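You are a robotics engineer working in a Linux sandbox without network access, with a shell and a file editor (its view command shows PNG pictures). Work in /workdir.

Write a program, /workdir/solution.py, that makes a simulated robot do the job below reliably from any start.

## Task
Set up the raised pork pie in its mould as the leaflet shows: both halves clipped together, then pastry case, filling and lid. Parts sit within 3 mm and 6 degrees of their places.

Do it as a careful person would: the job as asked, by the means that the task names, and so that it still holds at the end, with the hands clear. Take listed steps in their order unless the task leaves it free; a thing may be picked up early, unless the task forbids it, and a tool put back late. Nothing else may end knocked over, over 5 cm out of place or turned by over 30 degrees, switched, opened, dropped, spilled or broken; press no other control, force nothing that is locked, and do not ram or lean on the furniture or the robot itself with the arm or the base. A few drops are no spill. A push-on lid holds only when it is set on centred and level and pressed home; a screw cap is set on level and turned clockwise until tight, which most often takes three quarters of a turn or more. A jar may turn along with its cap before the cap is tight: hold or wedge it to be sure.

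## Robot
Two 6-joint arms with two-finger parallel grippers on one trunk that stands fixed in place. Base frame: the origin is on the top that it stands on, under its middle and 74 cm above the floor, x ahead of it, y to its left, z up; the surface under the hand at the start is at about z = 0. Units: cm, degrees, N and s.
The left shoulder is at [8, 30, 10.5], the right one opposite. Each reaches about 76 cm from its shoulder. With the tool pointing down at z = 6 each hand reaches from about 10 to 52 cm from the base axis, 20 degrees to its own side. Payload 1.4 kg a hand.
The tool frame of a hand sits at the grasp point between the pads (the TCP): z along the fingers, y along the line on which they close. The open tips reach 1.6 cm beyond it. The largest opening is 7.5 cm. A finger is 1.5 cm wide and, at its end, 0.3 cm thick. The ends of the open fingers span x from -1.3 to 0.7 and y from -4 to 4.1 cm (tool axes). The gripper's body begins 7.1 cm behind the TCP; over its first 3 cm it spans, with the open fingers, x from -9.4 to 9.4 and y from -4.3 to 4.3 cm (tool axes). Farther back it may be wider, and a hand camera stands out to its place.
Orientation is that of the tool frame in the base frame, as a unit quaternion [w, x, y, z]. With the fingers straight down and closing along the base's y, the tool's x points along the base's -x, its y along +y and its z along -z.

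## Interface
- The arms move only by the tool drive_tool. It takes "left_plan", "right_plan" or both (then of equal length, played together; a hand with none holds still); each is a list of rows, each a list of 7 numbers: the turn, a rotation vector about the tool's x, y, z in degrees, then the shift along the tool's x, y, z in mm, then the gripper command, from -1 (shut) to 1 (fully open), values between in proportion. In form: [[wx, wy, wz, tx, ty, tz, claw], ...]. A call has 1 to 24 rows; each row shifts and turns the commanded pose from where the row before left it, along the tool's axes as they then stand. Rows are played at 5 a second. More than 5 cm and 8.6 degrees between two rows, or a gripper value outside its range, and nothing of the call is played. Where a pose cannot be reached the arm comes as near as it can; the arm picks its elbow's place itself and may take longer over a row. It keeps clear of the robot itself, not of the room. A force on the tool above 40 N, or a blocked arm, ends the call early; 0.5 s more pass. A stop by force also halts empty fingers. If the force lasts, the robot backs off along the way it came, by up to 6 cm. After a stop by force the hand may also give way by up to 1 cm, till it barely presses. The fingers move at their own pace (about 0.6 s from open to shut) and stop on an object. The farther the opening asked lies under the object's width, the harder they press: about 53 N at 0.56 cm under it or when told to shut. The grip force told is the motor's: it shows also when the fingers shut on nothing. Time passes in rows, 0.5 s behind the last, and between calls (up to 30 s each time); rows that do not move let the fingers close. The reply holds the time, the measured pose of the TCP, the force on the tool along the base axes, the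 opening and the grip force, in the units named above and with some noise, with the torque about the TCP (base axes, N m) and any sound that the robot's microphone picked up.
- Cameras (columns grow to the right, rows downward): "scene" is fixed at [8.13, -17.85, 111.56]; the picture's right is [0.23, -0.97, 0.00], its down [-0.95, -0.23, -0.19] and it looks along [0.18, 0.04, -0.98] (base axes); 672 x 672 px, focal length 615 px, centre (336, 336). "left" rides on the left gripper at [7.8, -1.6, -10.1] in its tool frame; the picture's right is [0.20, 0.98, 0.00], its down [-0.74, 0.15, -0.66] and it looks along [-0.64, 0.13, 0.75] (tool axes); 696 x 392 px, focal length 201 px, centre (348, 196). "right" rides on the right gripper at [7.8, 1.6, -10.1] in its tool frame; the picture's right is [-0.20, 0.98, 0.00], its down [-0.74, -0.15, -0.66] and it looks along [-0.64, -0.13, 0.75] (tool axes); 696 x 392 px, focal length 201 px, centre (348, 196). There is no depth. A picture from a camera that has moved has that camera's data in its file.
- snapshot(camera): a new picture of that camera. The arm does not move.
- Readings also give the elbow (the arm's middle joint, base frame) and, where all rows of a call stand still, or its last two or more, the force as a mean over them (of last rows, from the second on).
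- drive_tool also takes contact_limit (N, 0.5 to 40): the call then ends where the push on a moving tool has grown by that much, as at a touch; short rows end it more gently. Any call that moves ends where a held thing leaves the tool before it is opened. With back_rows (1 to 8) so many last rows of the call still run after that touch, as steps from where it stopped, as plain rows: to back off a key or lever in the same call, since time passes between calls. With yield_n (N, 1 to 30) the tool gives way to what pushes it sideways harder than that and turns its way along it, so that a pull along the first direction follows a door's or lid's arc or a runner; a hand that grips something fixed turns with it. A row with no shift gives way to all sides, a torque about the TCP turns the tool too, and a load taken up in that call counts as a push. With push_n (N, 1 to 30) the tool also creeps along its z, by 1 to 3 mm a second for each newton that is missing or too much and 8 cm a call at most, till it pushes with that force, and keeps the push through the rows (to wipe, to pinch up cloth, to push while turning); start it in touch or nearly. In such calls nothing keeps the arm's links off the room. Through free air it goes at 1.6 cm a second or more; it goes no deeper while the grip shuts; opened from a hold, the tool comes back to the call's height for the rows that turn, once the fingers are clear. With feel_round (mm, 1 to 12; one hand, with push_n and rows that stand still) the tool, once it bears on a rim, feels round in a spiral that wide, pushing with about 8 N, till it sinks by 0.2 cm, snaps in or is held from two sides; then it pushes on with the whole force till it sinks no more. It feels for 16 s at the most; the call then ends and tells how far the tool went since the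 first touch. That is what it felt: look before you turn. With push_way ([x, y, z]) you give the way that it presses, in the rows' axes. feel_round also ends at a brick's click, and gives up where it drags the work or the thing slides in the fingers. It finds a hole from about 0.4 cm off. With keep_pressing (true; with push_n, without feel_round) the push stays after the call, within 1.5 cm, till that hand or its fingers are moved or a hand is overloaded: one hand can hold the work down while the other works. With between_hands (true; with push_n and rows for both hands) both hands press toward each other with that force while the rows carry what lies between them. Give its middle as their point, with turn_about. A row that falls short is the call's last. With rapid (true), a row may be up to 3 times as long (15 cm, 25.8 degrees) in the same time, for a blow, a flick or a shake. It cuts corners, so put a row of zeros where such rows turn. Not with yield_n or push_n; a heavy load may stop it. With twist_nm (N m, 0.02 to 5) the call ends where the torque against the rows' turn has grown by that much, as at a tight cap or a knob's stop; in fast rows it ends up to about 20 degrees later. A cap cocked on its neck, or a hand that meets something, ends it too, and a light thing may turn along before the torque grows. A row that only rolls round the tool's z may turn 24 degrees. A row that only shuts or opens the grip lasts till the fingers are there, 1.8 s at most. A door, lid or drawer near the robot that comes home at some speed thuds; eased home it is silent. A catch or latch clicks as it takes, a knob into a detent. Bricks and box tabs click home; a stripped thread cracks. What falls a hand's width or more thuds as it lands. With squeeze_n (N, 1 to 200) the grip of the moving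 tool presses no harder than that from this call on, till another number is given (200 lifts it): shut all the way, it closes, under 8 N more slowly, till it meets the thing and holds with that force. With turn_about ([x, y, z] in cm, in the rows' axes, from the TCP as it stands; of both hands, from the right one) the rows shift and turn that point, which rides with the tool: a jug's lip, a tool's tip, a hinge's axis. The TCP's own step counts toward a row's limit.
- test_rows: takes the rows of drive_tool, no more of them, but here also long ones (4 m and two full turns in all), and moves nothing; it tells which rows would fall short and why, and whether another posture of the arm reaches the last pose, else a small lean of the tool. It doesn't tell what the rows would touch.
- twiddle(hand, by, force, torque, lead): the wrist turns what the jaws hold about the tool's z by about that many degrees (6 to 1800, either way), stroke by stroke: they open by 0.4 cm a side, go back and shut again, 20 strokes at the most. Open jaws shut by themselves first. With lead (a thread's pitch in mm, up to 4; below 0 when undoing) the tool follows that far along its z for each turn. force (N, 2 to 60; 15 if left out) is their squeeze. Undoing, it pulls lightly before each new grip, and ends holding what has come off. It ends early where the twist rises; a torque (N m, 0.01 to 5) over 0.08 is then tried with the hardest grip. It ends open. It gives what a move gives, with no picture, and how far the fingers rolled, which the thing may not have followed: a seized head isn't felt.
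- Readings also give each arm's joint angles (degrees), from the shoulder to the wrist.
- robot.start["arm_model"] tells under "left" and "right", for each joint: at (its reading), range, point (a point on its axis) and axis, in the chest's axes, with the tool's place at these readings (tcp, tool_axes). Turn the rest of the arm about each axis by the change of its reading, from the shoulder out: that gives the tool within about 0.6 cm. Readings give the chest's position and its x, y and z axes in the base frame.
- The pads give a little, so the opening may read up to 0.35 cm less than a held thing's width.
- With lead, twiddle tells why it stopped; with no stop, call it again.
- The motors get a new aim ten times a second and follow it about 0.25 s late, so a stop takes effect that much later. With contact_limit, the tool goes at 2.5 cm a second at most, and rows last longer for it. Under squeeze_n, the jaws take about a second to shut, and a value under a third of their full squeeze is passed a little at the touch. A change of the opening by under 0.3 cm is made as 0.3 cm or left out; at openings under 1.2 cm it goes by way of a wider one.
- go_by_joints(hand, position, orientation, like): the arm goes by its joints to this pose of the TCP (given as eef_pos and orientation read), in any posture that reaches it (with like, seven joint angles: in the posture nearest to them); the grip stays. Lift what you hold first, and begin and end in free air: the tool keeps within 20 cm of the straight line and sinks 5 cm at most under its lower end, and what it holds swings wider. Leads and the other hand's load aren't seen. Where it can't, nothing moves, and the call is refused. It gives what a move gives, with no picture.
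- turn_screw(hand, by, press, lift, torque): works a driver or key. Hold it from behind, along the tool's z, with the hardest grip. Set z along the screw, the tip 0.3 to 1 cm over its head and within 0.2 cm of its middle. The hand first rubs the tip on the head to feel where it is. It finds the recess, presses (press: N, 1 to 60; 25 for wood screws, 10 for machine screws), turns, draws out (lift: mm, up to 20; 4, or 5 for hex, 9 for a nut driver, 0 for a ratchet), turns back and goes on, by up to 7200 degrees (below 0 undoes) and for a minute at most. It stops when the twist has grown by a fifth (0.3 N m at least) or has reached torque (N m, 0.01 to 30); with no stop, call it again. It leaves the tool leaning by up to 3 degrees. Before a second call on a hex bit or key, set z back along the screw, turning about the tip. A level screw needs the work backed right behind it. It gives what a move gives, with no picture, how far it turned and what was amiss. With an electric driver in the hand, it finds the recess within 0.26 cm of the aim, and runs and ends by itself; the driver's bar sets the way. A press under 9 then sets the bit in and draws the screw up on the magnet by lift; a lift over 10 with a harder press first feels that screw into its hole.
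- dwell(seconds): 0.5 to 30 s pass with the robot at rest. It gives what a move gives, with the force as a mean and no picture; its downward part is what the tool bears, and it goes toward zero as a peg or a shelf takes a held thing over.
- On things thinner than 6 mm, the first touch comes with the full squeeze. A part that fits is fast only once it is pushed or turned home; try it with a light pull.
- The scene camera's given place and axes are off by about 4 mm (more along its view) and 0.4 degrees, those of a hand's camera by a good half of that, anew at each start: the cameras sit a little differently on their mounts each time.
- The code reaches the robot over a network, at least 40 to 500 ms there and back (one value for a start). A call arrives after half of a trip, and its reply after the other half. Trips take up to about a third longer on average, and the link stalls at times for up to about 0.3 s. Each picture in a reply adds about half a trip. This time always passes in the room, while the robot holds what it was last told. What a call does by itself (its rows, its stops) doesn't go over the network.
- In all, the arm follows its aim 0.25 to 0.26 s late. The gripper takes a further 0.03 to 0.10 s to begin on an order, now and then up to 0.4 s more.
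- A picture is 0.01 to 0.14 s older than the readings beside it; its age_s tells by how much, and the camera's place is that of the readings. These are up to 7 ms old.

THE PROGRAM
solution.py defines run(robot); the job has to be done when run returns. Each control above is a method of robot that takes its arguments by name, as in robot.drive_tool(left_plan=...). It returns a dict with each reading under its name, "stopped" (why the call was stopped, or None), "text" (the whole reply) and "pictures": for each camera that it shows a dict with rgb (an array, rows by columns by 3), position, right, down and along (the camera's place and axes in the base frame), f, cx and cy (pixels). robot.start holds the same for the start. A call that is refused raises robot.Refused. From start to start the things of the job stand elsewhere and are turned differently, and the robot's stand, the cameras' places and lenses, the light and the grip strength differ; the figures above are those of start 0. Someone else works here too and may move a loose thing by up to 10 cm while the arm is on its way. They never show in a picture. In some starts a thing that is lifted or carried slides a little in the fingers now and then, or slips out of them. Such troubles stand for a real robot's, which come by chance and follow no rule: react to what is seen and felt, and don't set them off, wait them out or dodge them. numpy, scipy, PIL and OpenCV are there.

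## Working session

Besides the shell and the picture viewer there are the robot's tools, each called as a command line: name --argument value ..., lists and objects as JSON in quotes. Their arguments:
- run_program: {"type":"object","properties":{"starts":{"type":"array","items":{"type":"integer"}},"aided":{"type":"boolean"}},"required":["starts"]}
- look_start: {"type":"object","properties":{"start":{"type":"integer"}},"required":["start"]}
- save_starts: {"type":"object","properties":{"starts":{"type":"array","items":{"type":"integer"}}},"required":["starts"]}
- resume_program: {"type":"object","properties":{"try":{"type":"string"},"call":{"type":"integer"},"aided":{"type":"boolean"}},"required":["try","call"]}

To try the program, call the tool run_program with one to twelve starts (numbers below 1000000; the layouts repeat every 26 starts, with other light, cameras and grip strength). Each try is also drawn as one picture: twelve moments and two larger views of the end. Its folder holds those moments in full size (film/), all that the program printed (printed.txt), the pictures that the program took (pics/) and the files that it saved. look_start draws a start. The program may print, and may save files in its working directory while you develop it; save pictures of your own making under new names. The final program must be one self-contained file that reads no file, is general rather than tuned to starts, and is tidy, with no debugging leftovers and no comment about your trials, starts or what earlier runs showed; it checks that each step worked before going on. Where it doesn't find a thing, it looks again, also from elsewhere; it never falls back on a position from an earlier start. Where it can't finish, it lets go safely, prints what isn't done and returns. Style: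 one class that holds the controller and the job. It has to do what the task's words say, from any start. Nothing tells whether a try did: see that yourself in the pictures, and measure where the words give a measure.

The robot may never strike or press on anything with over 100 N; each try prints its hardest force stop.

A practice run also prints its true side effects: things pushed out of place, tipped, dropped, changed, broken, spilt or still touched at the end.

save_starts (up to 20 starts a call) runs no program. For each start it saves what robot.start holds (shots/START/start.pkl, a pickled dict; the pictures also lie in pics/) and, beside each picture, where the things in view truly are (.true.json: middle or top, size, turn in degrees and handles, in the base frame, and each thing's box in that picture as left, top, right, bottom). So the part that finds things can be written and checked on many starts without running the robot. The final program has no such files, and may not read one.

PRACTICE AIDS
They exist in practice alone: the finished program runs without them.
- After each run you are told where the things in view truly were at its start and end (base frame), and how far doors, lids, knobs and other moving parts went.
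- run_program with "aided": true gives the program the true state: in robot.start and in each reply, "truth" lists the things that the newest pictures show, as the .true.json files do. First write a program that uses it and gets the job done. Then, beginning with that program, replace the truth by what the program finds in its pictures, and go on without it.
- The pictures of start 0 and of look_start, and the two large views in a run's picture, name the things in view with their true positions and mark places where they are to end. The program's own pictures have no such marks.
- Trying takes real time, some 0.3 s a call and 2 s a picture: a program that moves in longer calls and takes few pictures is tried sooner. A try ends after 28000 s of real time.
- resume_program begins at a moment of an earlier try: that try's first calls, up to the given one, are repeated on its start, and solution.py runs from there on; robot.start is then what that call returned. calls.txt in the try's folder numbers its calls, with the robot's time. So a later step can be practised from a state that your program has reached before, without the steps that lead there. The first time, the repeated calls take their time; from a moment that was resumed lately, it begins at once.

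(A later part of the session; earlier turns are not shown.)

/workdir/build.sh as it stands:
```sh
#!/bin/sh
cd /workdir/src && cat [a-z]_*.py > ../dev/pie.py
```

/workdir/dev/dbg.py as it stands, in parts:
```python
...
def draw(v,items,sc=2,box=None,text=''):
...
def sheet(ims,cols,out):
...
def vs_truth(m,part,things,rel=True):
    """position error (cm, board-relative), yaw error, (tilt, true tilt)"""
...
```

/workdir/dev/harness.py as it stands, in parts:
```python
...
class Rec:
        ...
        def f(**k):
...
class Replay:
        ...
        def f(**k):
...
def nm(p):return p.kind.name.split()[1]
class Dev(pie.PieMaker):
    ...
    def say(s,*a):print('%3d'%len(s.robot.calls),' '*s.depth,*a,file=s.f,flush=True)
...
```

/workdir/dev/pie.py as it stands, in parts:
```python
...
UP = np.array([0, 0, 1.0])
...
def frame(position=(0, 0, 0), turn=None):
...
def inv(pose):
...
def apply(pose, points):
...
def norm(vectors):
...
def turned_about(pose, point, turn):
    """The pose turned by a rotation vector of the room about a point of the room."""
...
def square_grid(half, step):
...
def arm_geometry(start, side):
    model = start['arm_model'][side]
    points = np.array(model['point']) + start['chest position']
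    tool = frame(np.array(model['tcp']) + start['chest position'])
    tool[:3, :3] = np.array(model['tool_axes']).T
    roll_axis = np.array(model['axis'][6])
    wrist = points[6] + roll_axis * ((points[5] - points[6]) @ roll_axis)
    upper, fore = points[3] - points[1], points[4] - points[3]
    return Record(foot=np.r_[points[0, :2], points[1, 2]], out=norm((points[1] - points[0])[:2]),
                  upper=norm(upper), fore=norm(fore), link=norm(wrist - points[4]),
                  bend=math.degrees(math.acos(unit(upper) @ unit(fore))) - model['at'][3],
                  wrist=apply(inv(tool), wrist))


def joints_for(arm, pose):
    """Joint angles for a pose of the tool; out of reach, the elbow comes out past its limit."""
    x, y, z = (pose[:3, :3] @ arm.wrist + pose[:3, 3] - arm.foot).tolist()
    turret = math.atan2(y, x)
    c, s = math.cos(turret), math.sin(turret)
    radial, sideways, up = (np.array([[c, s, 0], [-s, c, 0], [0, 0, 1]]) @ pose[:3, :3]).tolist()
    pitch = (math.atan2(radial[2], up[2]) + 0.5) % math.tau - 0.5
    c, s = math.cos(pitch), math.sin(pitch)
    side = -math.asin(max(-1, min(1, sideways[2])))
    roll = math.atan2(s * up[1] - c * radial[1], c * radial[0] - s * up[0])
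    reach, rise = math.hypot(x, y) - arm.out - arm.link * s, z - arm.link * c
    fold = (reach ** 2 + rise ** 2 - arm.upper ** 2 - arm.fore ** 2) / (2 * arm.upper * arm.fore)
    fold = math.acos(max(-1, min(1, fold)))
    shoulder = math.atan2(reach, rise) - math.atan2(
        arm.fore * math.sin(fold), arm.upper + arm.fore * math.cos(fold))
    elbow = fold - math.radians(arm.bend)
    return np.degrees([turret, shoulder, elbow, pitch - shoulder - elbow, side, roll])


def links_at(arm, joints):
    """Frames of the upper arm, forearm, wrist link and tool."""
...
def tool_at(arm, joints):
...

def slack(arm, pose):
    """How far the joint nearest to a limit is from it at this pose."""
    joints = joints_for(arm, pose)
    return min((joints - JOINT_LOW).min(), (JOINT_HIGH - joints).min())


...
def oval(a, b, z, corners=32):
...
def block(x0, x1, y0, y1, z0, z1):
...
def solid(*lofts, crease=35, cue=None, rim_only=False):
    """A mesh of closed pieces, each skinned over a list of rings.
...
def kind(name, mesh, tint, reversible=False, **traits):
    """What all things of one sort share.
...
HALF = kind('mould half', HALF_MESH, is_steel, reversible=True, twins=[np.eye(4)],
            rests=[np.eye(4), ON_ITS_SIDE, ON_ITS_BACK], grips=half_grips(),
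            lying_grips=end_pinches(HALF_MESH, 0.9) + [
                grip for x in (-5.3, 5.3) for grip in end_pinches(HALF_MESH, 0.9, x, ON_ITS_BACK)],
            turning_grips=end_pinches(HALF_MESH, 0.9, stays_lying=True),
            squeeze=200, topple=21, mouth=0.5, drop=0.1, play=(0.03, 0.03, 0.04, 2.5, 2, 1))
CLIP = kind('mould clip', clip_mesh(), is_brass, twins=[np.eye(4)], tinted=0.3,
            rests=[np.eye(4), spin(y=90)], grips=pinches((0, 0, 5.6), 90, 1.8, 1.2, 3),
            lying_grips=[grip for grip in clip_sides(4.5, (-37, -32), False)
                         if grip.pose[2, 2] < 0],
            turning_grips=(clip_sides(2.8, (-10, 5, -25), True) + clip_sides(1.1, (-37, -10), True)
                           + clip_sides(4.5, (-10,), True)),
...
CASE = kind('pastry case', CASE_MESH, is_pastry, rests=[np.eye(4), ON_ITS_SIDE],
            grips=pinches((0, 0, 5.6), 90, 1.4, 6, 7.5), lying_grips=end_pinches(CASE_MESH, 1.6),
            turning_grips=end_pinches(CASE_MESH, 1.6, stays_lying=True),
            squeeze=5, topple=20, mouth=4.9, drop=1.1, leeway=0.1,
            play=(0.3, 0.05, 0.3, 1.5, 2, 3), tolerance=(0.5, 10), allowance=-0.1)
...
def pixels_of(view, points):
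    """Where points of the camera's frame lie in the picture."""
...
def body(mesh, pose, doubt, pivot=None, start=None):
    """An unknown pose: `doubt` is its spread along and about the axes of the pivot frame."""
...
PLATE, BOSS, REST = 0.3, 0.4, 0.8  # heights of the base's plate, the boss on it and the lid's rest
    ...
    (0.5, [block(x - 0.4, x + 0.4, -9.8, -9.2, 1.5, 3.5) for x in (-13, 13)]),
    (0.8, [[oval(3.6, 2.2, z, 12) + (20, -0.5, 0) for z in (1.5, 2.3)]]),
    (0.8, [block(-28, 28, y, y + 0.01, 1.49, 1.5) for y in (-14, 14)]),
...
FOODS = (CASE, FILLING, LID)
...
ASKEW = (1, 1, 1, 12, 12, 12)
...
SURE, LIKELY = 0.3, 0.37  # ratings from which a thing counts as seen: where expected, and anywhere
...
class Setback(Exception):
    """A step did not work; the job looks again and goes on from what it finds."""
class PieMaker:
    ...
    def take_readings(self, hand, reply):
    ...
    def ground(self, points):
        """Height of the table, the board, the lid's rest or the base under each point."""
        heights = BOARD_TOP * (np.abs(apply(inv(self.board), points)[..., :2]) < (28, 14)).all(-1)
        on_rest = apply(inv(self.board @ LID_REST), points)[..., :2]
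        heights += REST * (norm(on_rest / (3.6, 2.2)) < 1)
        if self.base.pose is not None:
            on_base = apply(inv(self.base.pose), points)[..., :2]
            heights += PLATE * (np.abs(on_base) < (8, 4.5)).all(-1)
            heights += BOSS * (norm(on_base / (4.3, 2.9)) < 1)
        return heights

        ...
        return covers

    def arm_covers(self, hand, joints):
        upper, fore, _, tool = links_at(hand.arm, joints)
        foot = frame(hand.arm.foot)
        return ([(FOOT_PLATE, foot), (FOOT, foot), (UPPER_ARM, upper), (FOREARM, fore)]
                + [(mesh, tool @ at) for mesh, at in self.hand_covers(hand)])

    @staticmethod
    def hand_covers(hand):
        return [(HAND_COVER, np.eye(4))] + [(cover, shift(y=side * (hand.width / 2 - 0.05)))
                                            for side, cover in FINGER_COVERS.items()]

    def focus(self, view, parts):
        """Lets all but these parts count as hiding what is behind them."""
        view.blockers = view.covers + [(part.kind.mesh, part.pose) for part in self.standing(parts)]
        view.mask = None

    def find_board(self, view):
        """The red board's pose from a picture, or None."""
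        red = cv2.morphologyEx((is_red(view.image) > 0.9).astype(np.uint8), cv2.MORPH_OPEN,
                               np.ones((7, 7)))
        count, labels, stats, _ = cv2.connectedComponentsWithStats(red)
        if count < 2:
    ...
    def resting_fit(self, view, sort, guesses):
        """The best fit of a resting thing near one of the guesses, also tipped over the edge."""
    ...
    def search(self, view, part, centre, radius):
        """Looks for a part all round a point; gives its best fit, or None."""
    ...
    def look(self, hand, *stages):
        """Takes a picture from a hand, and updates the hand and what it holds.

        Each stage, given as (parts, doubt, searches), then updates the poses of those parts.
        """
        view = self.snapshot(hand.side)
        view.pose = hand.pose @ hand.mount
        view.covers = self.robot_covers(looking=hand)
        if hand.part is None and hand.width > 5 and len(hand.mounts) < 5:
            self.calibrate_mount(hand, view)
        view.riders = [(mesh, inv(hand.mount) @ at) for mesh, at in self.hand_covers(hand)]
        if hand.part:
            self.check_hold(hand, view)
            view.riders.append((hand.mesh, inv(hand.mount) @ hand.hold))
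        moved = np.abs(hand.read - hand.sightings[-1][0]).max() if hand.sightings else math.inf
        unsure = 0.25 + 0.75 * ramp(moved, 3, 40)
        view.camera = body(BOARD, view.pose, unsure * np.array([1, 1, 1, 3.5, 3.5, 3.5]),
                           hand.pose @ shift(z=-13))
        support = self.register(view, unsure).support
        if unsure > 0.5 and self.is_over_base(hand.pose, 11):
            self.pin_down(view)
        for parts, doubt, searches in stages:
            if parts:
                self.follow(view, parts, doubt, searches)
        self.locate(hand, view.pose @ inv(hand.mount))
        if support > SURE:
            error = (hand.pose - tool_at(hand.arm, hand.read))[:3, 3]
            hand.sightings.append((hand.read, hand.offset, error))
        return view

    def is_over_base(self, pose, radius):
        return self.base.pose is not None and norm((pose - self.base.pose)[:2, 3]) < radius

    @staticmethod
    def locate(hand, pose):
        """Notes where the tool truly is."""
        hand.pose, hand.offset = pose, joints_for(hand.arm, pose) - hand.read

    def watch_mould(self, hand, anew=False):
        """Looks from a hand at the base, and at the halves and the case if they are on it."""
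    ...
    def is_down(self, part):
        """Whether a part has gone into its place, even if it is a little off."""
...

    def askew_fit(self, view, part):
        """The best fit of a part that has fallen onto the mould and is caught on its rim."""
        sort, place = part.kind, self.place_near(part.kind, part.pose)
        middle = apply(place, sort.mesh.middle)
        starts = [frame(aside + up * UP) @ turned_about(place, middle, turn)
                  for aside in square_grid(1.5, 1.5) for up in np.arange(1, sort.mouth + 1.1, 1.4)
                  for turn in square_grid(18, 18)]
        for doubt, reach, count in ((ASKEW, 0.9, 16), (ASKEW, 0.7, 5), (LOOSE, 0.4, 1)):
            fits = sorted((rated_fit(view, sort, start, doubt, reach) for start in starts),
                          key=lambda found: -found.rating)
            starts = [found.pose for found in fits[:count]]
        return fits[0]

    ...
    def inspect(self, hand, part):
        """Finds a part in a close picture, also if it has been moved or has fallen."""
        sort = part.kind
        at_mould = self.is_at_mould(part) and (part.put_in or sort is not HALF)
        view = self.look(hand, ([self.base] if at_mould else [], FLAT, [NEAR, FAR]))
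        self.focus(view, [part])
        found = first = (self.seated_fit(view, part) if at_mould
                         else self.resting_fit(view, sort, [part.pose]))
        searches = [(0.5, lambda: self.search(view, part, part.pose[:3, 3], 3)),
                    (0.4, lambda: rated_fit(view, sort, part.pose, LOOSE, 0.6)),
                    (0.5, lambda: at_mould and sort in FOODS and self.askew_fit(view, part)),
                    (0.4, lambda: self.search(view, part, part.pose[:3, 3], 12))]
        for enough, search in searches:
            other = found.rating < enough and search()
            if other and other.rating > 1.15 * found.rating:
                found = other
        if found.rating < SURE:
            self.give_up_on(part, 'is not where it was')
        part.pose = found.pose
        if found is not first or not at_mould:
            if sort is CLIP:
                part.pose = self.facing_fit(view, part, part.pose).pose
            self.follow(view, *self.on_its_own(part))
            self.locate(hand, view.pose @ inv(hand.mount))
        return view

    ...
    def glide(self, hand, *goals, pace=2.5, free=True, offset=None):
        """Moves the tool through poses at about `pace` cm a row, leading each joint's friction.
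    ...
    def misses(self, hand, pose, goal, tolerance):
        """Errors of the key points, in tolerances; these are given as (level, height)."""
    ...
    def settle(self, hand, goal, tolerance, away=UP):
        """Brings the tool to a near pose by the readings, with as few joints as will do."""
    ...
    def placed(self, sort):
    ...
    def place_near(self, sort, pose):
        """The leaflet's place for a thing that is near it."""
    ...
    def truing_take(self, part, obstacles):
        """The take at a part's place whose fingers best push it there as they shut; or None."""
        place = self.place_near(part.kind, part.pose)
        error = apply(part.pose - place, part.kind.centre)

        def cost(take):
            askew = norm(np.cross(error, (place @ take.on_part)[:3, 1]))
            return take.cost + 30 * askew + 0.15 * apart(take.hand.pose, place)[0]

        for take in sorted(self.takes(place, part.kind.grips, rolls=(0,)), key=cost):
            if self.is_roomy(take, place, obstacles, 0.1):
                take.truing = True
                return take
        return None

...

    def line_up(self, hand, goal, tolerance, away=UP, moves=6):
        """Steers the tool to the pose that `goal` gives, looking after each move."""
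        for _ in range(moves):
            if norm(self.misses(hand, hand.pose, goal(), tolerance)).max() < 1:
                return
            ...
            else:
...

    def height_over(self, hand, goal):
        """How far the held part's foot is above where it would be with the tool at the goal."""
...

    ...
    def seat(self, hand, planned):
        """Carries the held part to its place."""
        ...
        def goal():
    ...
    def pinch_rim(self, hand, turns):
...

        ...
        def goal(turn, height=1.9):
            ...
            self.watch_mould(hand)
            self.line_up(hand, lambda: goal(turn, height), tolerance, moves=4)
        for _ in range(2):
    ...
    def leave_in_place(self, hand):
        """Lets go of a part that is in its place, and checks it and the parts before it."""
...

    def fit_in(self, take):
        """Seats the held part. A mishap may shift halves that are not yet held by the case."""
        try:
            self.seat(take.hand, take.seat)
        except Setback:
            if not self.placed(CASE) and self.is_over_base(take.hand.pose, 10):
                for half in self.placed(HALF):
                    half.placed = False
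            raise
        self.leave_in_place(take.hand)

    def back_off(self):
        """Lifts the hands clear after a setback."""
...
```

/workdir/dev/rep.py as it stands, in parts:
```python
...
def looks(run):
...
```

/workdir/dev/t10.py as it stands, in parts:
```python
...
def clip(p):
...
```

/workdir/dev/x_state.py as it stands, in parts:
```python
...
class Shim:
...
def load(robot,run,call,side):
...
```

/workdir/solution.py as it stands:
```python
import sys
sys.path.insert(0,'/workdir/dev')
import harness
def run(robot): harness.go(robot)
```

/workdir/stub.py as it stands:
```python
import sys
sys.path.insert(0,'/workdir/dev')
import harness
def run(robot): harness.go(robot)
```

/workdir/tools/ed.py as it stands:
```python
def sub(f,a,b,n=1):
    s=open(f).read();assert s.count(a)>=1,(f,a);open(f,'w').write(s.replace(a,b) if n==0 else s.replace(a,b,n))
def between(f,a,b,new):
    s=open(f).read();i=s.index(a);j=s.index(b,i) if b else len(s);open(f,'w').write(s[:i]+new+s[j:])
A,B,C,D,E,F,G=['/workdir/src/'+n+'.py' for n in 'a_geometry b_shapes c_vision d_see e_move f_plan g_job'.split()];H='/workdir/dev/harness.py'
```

```bash
cd /workdir && PYTHONPATH=tools python3 - <<'EOF'
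from ed import *
# limits hold for the readings
sub(A,"""                  wrist=apply(inv(tool), wrist))


def joints_for(arm, pose):
    \"\"\"Joint angles for a pose of the tool; out of reach, the elbow comes out past its limit.\"\"\"
""","""                  wrist=apply(inv(tool), wrist), stretch=0.0, bias=np.zeros(6))


def joints_for(arm, pose, stretch=0.0):
    \"\"\"Joint angles for a pose of the tool, with an arm that spans `stretch` more than its model.

    Out of reach, the elbow comes out past its limit.
    \"\"\"
""")
sub(A,"""    fold = (reach ** 2 + rise ** 2 - arm.upper ** 2 - arm.fore ** 2) / (2 * arm.upper * arm.fore)
""","""    span = math.hypot(reach, rise) - stretch
    fold = (span ** 2 - arm.upper ** 2 - arm.fore ** 2) / (2 * arm.upper * arm.fore)
""")
sub(A,"""def slack(arm, pose):
    \"\"\"How far the joint nearest to a limit is from it at this pose.\"\"\"
    joints = joints_for(arm, pose)
""","""def span_at(arm, joints):
    upper, _, link, _ = links_at(arm, joints)
    return norm((link - upper)[:3, 3])


def slack(arm, pose):
    \"\"\"How far the joint nearest to a limit is from it at this pose, truly or as it will read.\"\"\"
    joints = np.array([joints_for(arm, pose), joints_for(arm, pose, arm.stretch) - arm.bias])
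""")
sub(D,"""        if support > SURE:
            error = (hand.pose - tool_at(hand.arm, hand.read))[:3, 3]
            hand.sightings.append((hand.read, hand.offset, error))
        return view
""","""        if support > SURE:
            self.learn_errors(hand)
        return view

    @staticmethod
    def learn_errors(hand):
        \"\"\"Notes how the readings are off in this posture, to foresee that in others.\"\"\"
        arm = hand.arm
        error = (hand.pose - tool_at(arm, hand.read))[:3, 3]
        hand.sightings.append((hand.read, hand.offset, error))
        arm.stretch = span_at(arm, hand.read + hand.offset) - span_at(arm, hand.read)
        arm.bias = joints_for(arm, hand.pose, arm.stretch) - hand.read
""")
# propped parts
between(D,"    def askew_fit(self, view, part):","        for doubt, reach, count in ((ASKEW","""    @staticmethod
    def askew_fit(view, sort, pose, height):
        \"\"\"The best fit of a thing that is caught on something up to a height above this pose.\"\"\"
        middle = apply(pose, sort.mesh.middle)
        starts = [frame(aside + up * UP) @ turned_about(pose, middle, turn)
                  for aside in square_grid(1.5, 1.5) for up in np.arange(1, height + 1.1, 1.4)
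                  for turn in square_grid(18, 18)]
""")
sub(D,"""                    (0.5, lambda: at_mould and sort in FOODS and self.askew_fit(view, part)),
                    (0.4, lambda: self.search(view, part, part.pose[:3, 3], 12))]
""","""                    (0.5, lambda: at_mould and sort in FOODS and self.askew_fit(
                        view, sort, self.place_near(sort, part.pose), sort.mouth)),
                    (0.4, lambda: self.search(view, part, part.pose[:3, 3], 12)),
                    (0.4, lambda: not at_mould and self.askew_fit(view, sort, found.pose, 0))]
""")
# line_up
between(G,"    def line_up(","    def height_over(",'''    def line_up(self, hand, goal, tolerance, away=UP):
        """Steers the tool to the pose that `goal` gives, looking after each move.

        If the joints will not come to rest just there, it settles for less and less.
        """
        for leniency in (1, 1, 1, 1, 1, 1.5, 2, 2.5, 3, 4):
            if norm(self.misses(hand, hand.pose, goal(), tolerance)).max() < leniency:
                return
            if norm(self.misses(hand, hand.pose, goal(), (0.5, 0.5))).max() > 1:
                self.glide(hand, goal(), pace=0.8)
            else:
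                self.settle(hand, goal(), tolerance, away)
            self.watch_mould(hand)
        raise Setback('the hand cannot be lined up')

''')
sub(G,"goal(turn, height), tolerance, moves=4)","goal(turn, height), tolerance)")
between(G,"    def fit_in(","    def back_off(",'''    def fit_in(self, take):
        """Seats the held part. A mishap may shift halves that are not yet held by both clips."""
        try:
            self.seat(take.hand, take.seat)
        except Setback:
            if len(self.placed(CLIP)) < 2 and self.is_over_base(take.hand.pose, 10):
                for half in self.placed(HALF):
                    half.placed = False
            raise
        self.leave_in_place(take.hand)

''')
sub(F,'''        """The take at a part's place whose fingers best push it there as they shut; or None."""
        place''','''        """The take at a part's place whose fingers best push it there as they shut; or None."""
        if part.kind is HALF and any(self.is_down(one) for one in self.parts if one.kind is CASE):
            return None
        place''')
EOF
./build.sh; awk 'length>100 {print FILENAME":"FNR": "$0}' src/*.py
cat > dev/t_insp.py <<'EOF'
"""t_insp.py RUN kind call.. : askew fits in recorded hand pictures, near the state's pose of that kind"""
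from rep import *
import time
ims=[]
for call,m,h,v,T,s in looks(sys.argv[1]):
    if call in map(int,sys.argv[3:]):
        p=min((p for p in m.parts if sys.argv[2] in p.kind.name and p.pose is not None),key=lambda p:norm((p.pose-h.pose)[:2,3]))
        m.focus(v,[p]);f=m.resting_fit(v,p.kind,[p.pose]);t=time.time()
        r=m.askew_fit(v,p.kind,f.pose,0)
        print(call,'rest %.2f'%f.rating,'askew rating %.2f sup %.2f shown %.2f tint %.2f'%(r.rating,r.support,r.shown,r.tinted),vs_truth(m,Record(kind=p.kind,pose=r.pose),T),'%.1fs'%(time.time()-t))
        ims.append(draw(v,[(p.kind.mesh,r.pose)] if r else [],1,None,str(call)))
sheet(ims,2,'/tmp/m2.png')
EOF
cd dev; export OMP_NUM_THREADS=1; python3 t_insp.py 048_start152 half 182 235 260 270 282; python3 t_insp.py 048_start149 lid 420 428 467 514
```

```text
182 rest 0.51 askew rating 0.48 sup 0.48 shown 0.68 tint 1.00 (array([-0.06, -0.37,  0.67]), 7.1740105975582935, (7, 0)) 0.7s
235 rest 0.10 askew rating 0.15 sup 0.16 shown 0.58 tint 1.00 (array([-19.34,  -0.7 ,  -0.83]), -10.197414367816748, (22, 0)) 0.6s
260 rest 0.13 askew rating 0.21 sup 0.21 shown 0.59 tint 1.00 (array([-16.01,  -7.69,  -1.65]), 19.19705841249103, (124, 0)) 0.7s
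270 rest 0.10 askew rating 0.18 sup 0.21 shown 0.53 tint 1.00 (array([-16.22,  -6.18,  -1.88]), -155.88163260081194, (80, 0)) 0.6s
282 rest 0.13 askew rating 0.18 sup 0.18 shown 0.61 tint 1.00 (array([-16.77,  -4.73,  -1.23]), -159.7015630045421, (100, 0)) 0.6s
420 rest 0.22 askew rating 0.50 sup 0.50 shown 1.00 tint 1.00 (array([-0.06, -0.02,  0.03]), -0.18146216097875367, (20, 19)) 1.0s
428 rest 0.01 askew rating 0.26 sup 0.27 shown 1.00 tint 0.98 (array([-1.43,  0.75,  0.68]), 13.487903705347776, (24, 19)) 1.0s
467 rest 0.20 askew rating 0.49 sup 0.49 shown 1.00 tint 1.00 (array([-0.1 , -0.  ,  0.06]), -0.5075344182135382, (19, 19)) 1.0s
514 rest 0.23 askew rating 0.51 sup 0.51 shown 1.00 tint 1.00 (array([-0.06, -0.01,  0.02]), -0.5133304953998277, (19, 19)) 1.1s
```

```bash
cd /workdir/dev; export OMP_NUM_THREADS=1; python3 - <<'EOF'
from rep import *
ims=[]
M=solid(block(-2.5,2.5,-1.5,1.5,-.8,0))
for call,m,h,v,T,s in looks('048_start149'):
    if call in (411,420,467):
        P=m.board@LID_REST
        b=body(M,P,(.3,.3,.1,.01,.01,.1))
        px=pixels_of(v,apply(inv(v.pose),P[:3,3]))
        x,y=px.astype(int)
        v.image=255*(np.clip(v.image,0,255)/255)**.8
        ims.append(draw(v,[(M,P)],5,(max(0,x-60),max(0,y-45),max(0,x-60)+120,max(0,y-45)+90),str(call)))
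sheet(ims,3,'/tmp/m2.png')
EOF
```

```text
(no output)
```

View /tmp/m2.png

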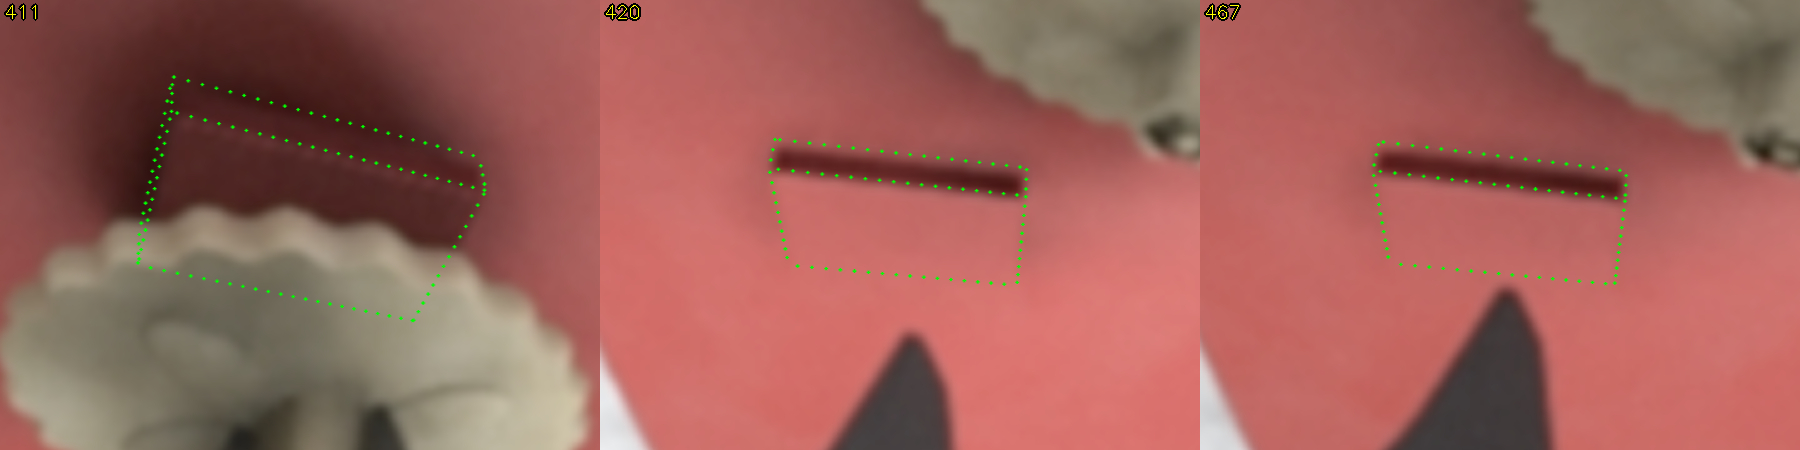

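```bash
cd /workdir && PYTHONPATH=tools python3 - <<'EOF'
from ed import *
sub(D,"heights += REST * (norm(on_rest / (3.6, 2.2)) < 1)","heights += REST * (np.abs(on_rest) < (2.5, 1.5)).all(-1)")
sub(D,"(0.8, [[oval(3.6, 2.2, z, 12) + (20, -0.5, 0) for z in (1.5, 2.3)]]),","(0.8, [block(17.5, 22.5, -2, 1, 1.5, 2.3)]),")
EOF
./build.sh; cat dev/x_state.py; ls dev; cat runs/046_start110/solution.py; sed -n 410,420p runs/048_start149/calls.txt | cut -c1-150
```

```text
"""dev only: rebuilds the controller's state at a call of an earlier try (for resume_program)."""
import pickle,sys
sys.path.insert(0,'/workdir/dev')
from harness import *
class Shim:
    def __init__(s,robot,start):s.r=robot;s.start=start;s.Refused=robot.Refused
    def __getattr__(s,n):return getattr(s.r,n)
def load(robot,run,call,side):
    start,calls=pickle.load(open(f'/workdir/runs/{run}/calls.pkl','rb'));states=pickle.load(open(f'/workdir/runs/{run}/states.pkl','rb'))
    now=robot.start;m=Dev(Rec(Shim(robot,start)))
    st=[q for q in states if q['call']<=call+1][-1];m.board=st['board'];todo=list(m.parts)
    for n,pose,placed in st['parts']:
        p=m.base if n=='base' else [p for p in todo if nm(p)==n][0]
        todo=[q for q in todo if q is not p];p.pose,p.placed=pose,placed
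    for h in m.hands:
        m.take_readings(h,now);h.aim=h.read.copy();h.opening=h.width
    h=[h for h in m.hands if h.side==side][0];h.mount=inv(st['tool'])@st['cam'];h.mounts=[h.mount[:3,3]]*5;m.locate(h,st['tool']);h.sightings.append((h.read,h.offset,np.zeros(3)))
    g=[q for q in states if q['call']<=call and q['grasp'] is not None and q['held']][-1]
    sort=[p.kind for p in m.parts if nm(p)==g['held'][0]][0];h.grip=min(sort.grips,key=lambda q:sum(apart(inv(q.pose),g['grasp'])))
    return m,h
__pycache__
bare.py
core.py
dbg.py
exp.py
harness.py
inject.json
load.py
mk_clip.py
mk_held.py
pie.py
pie_old.py
rel.py
rep.py
t1.py
t10.py
t11.py
t12.py
t2.py
t3.py
t4.py
t5.py
t6.py
t7.py
t8.py
t9.py
t_berth.py
t_bias.py
t_cal.py
t_clip.py
t_cmd.py
t_cov.py
t_crop.py
t_empty.py
t_fil.py
t_fill.py
t_find.py
t_half.py
t_hand.py
t_held.py
t_hold.py
t_insp.py
t_joints.py
t_lid.py
t_lying.py
t_mem.py
t_mnt.py
t_off.py
t_plan.py
t_pred.py
t_reg.py
t_rel.py
t_rest.py
t_scale.py
t_scale2.py
t_scale3.py
t_scene.py
t_seat.py
t_seat2.py
t_shape.py
t_slides.py
t_sq.py
t_stay.py
t_stock.py
t_truth.py
t_x.py
x.json
x_rel.py
x_state.py
import sys
sys.path.insert(0,'/workdir/dev')
from x_state import *
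def run(robot):
    m,h=load(robot,'042_start110',328,'right');part=m.parts[5];part.put_in=True
    m.inspect(h,part);CASE.squeeze=45
    m.pinch_rim(h,0);m.draw_off(h,part)
    print([l for l in open('dev.log') if 'fingers' in l])
410 1074.3 s drive_tool
411 1074.4 s snapshot
412 1079.2 s drive_tool
413 1080.5 s drive_tool
414 1084.1 s drive_tool
415 1089.6 s drive_tool
416 1093.2 s drive_tool
417 1093.3 s snapshot
418 1102.1 s drive_tool
419 1106.5 s drive_tool
420 1106.7 s snapshot
```

```bash
cd /workdir && cat >> dev/x_state.py <<'EOF'
def carry_on(robot,run,call):
    """goes on with the job from a call at which no part is held"""
    start,calls=pickle.load(open(f'/workdir/runs/{run}/calls.pkl','rb'));states=[q for q in pickle.load(open(f'/workdir/runs/{run}/states.pkl','rb')) if q['call']<=call]
    now=robot.start;r=Rec(Shim(robot,start));m=Dev(r);st=states[-1];m.board=st['board'];todo=list(m.parts)
    for n,pose,placed in st['parts']:
        p=m.base if n=='base' else [p for p in todo if nm(p)==n][0]
        todo=[q for q in todo if q is not p];p.pose,p.placed=pose,placed;p.put_in=placed
    for p in todo:
        if st['held'] and nm(p)==st['held'][0]:p.left_at=st['held'][1]
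    for h in m.hands:
        for q in states:
            if q['side']==h.side:
                m.take_readings(h,[c[2] for c in calls[:q['call']] if c[0]=='drive_tool'][-1]);m.locate(h,q['tool']);m.learn_errors(h)
                h.mount=inv(q['tool'])@q['cam'];h.mounts=[h.mount[:3,3]]*5
        m.take_readings(h,now);h.aim=h.read.copy();h.opening=h.width
    m.get_bearings=lambda:None
    try:m.run()
    except Exception as e:m.say(traceback.format_exc());print('FAILED',repr(e)[:300])
    pickle.dump((r.start,r.calls),open('calls.pkl','wb'));pickle.dump(m.states,open('states.pkl','wb'))
EOF
cat > solution.py <<'EOF'
import sys
sys.path.insert(0,'/workdir/dev')
from x_state import *
def run(robot): carry_on(robot,'048_start149',416)
EOF
```

```text
(no output)
```

resume_program --try "048_start149" --call 416 --aided true

```text
start 149: the program ran to its end; ended at 1193 s after 38 calls; force stops 0; side effects: none; picture: runs/049_start149/film.png
truly, at the start (base frame, cm): mould half middle [24.9, 26.3, 4.1], turned 157.0 degrees; mould half middle [44.9, 23.3, 4.1], turned -45.0 degrees; mould clip middle [24.5, 16.0, 4.3], turned -90.0 degrees; mould clip middle [24.5, -10.0, 4.3], turned -90.0 degrees; pastry case middle [44.3, -19.5, 4.3], turned -25.0 degrees; pork filling middle [32.0, -27.5, 2.9], turned 85.0 degrees; pastry lid middle [33.5, -17.0, 3.7], turned -90.0 degrees; mould base middle [34.0, 3.0, 1.9], turned -90.0 degrees; red prep board middle [34.0, 3.0, 1.8], turned -90.0 degrees; pork pie leaflet middle [63.0, -6.0, 13.3], turned -85.0 degrees
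truly, at the end (base frame, cm): mould half middle [32.1, 2.9, 4.4], turned 91.0 degrees; mould half middle [35.6, 3.0, 4.4], turned -89.0 degrees; mould clip middle [34.0, -3.3, 4.6], turned -89.0 degrees; mould clip middle [33.8, 9.1, 4.6], turned 91.0 degrees; pastry case middle [34.0, 3.1, 5.0], turned 94.0 degrees; pastry lid middle [34.1, 3.0, 8.6], turned -90.0 degrees
The pie is set up.
```

```bash
cd /workdir && cp stub.py solution.py && echo '{"max":30,"clip":2,"case":1,"filling":1,"lid":2,"frac":[0.3,1.0]}' > dev/inject.json && cp -r src /tmp/src_ctx14b
```

```text
(no output)
```

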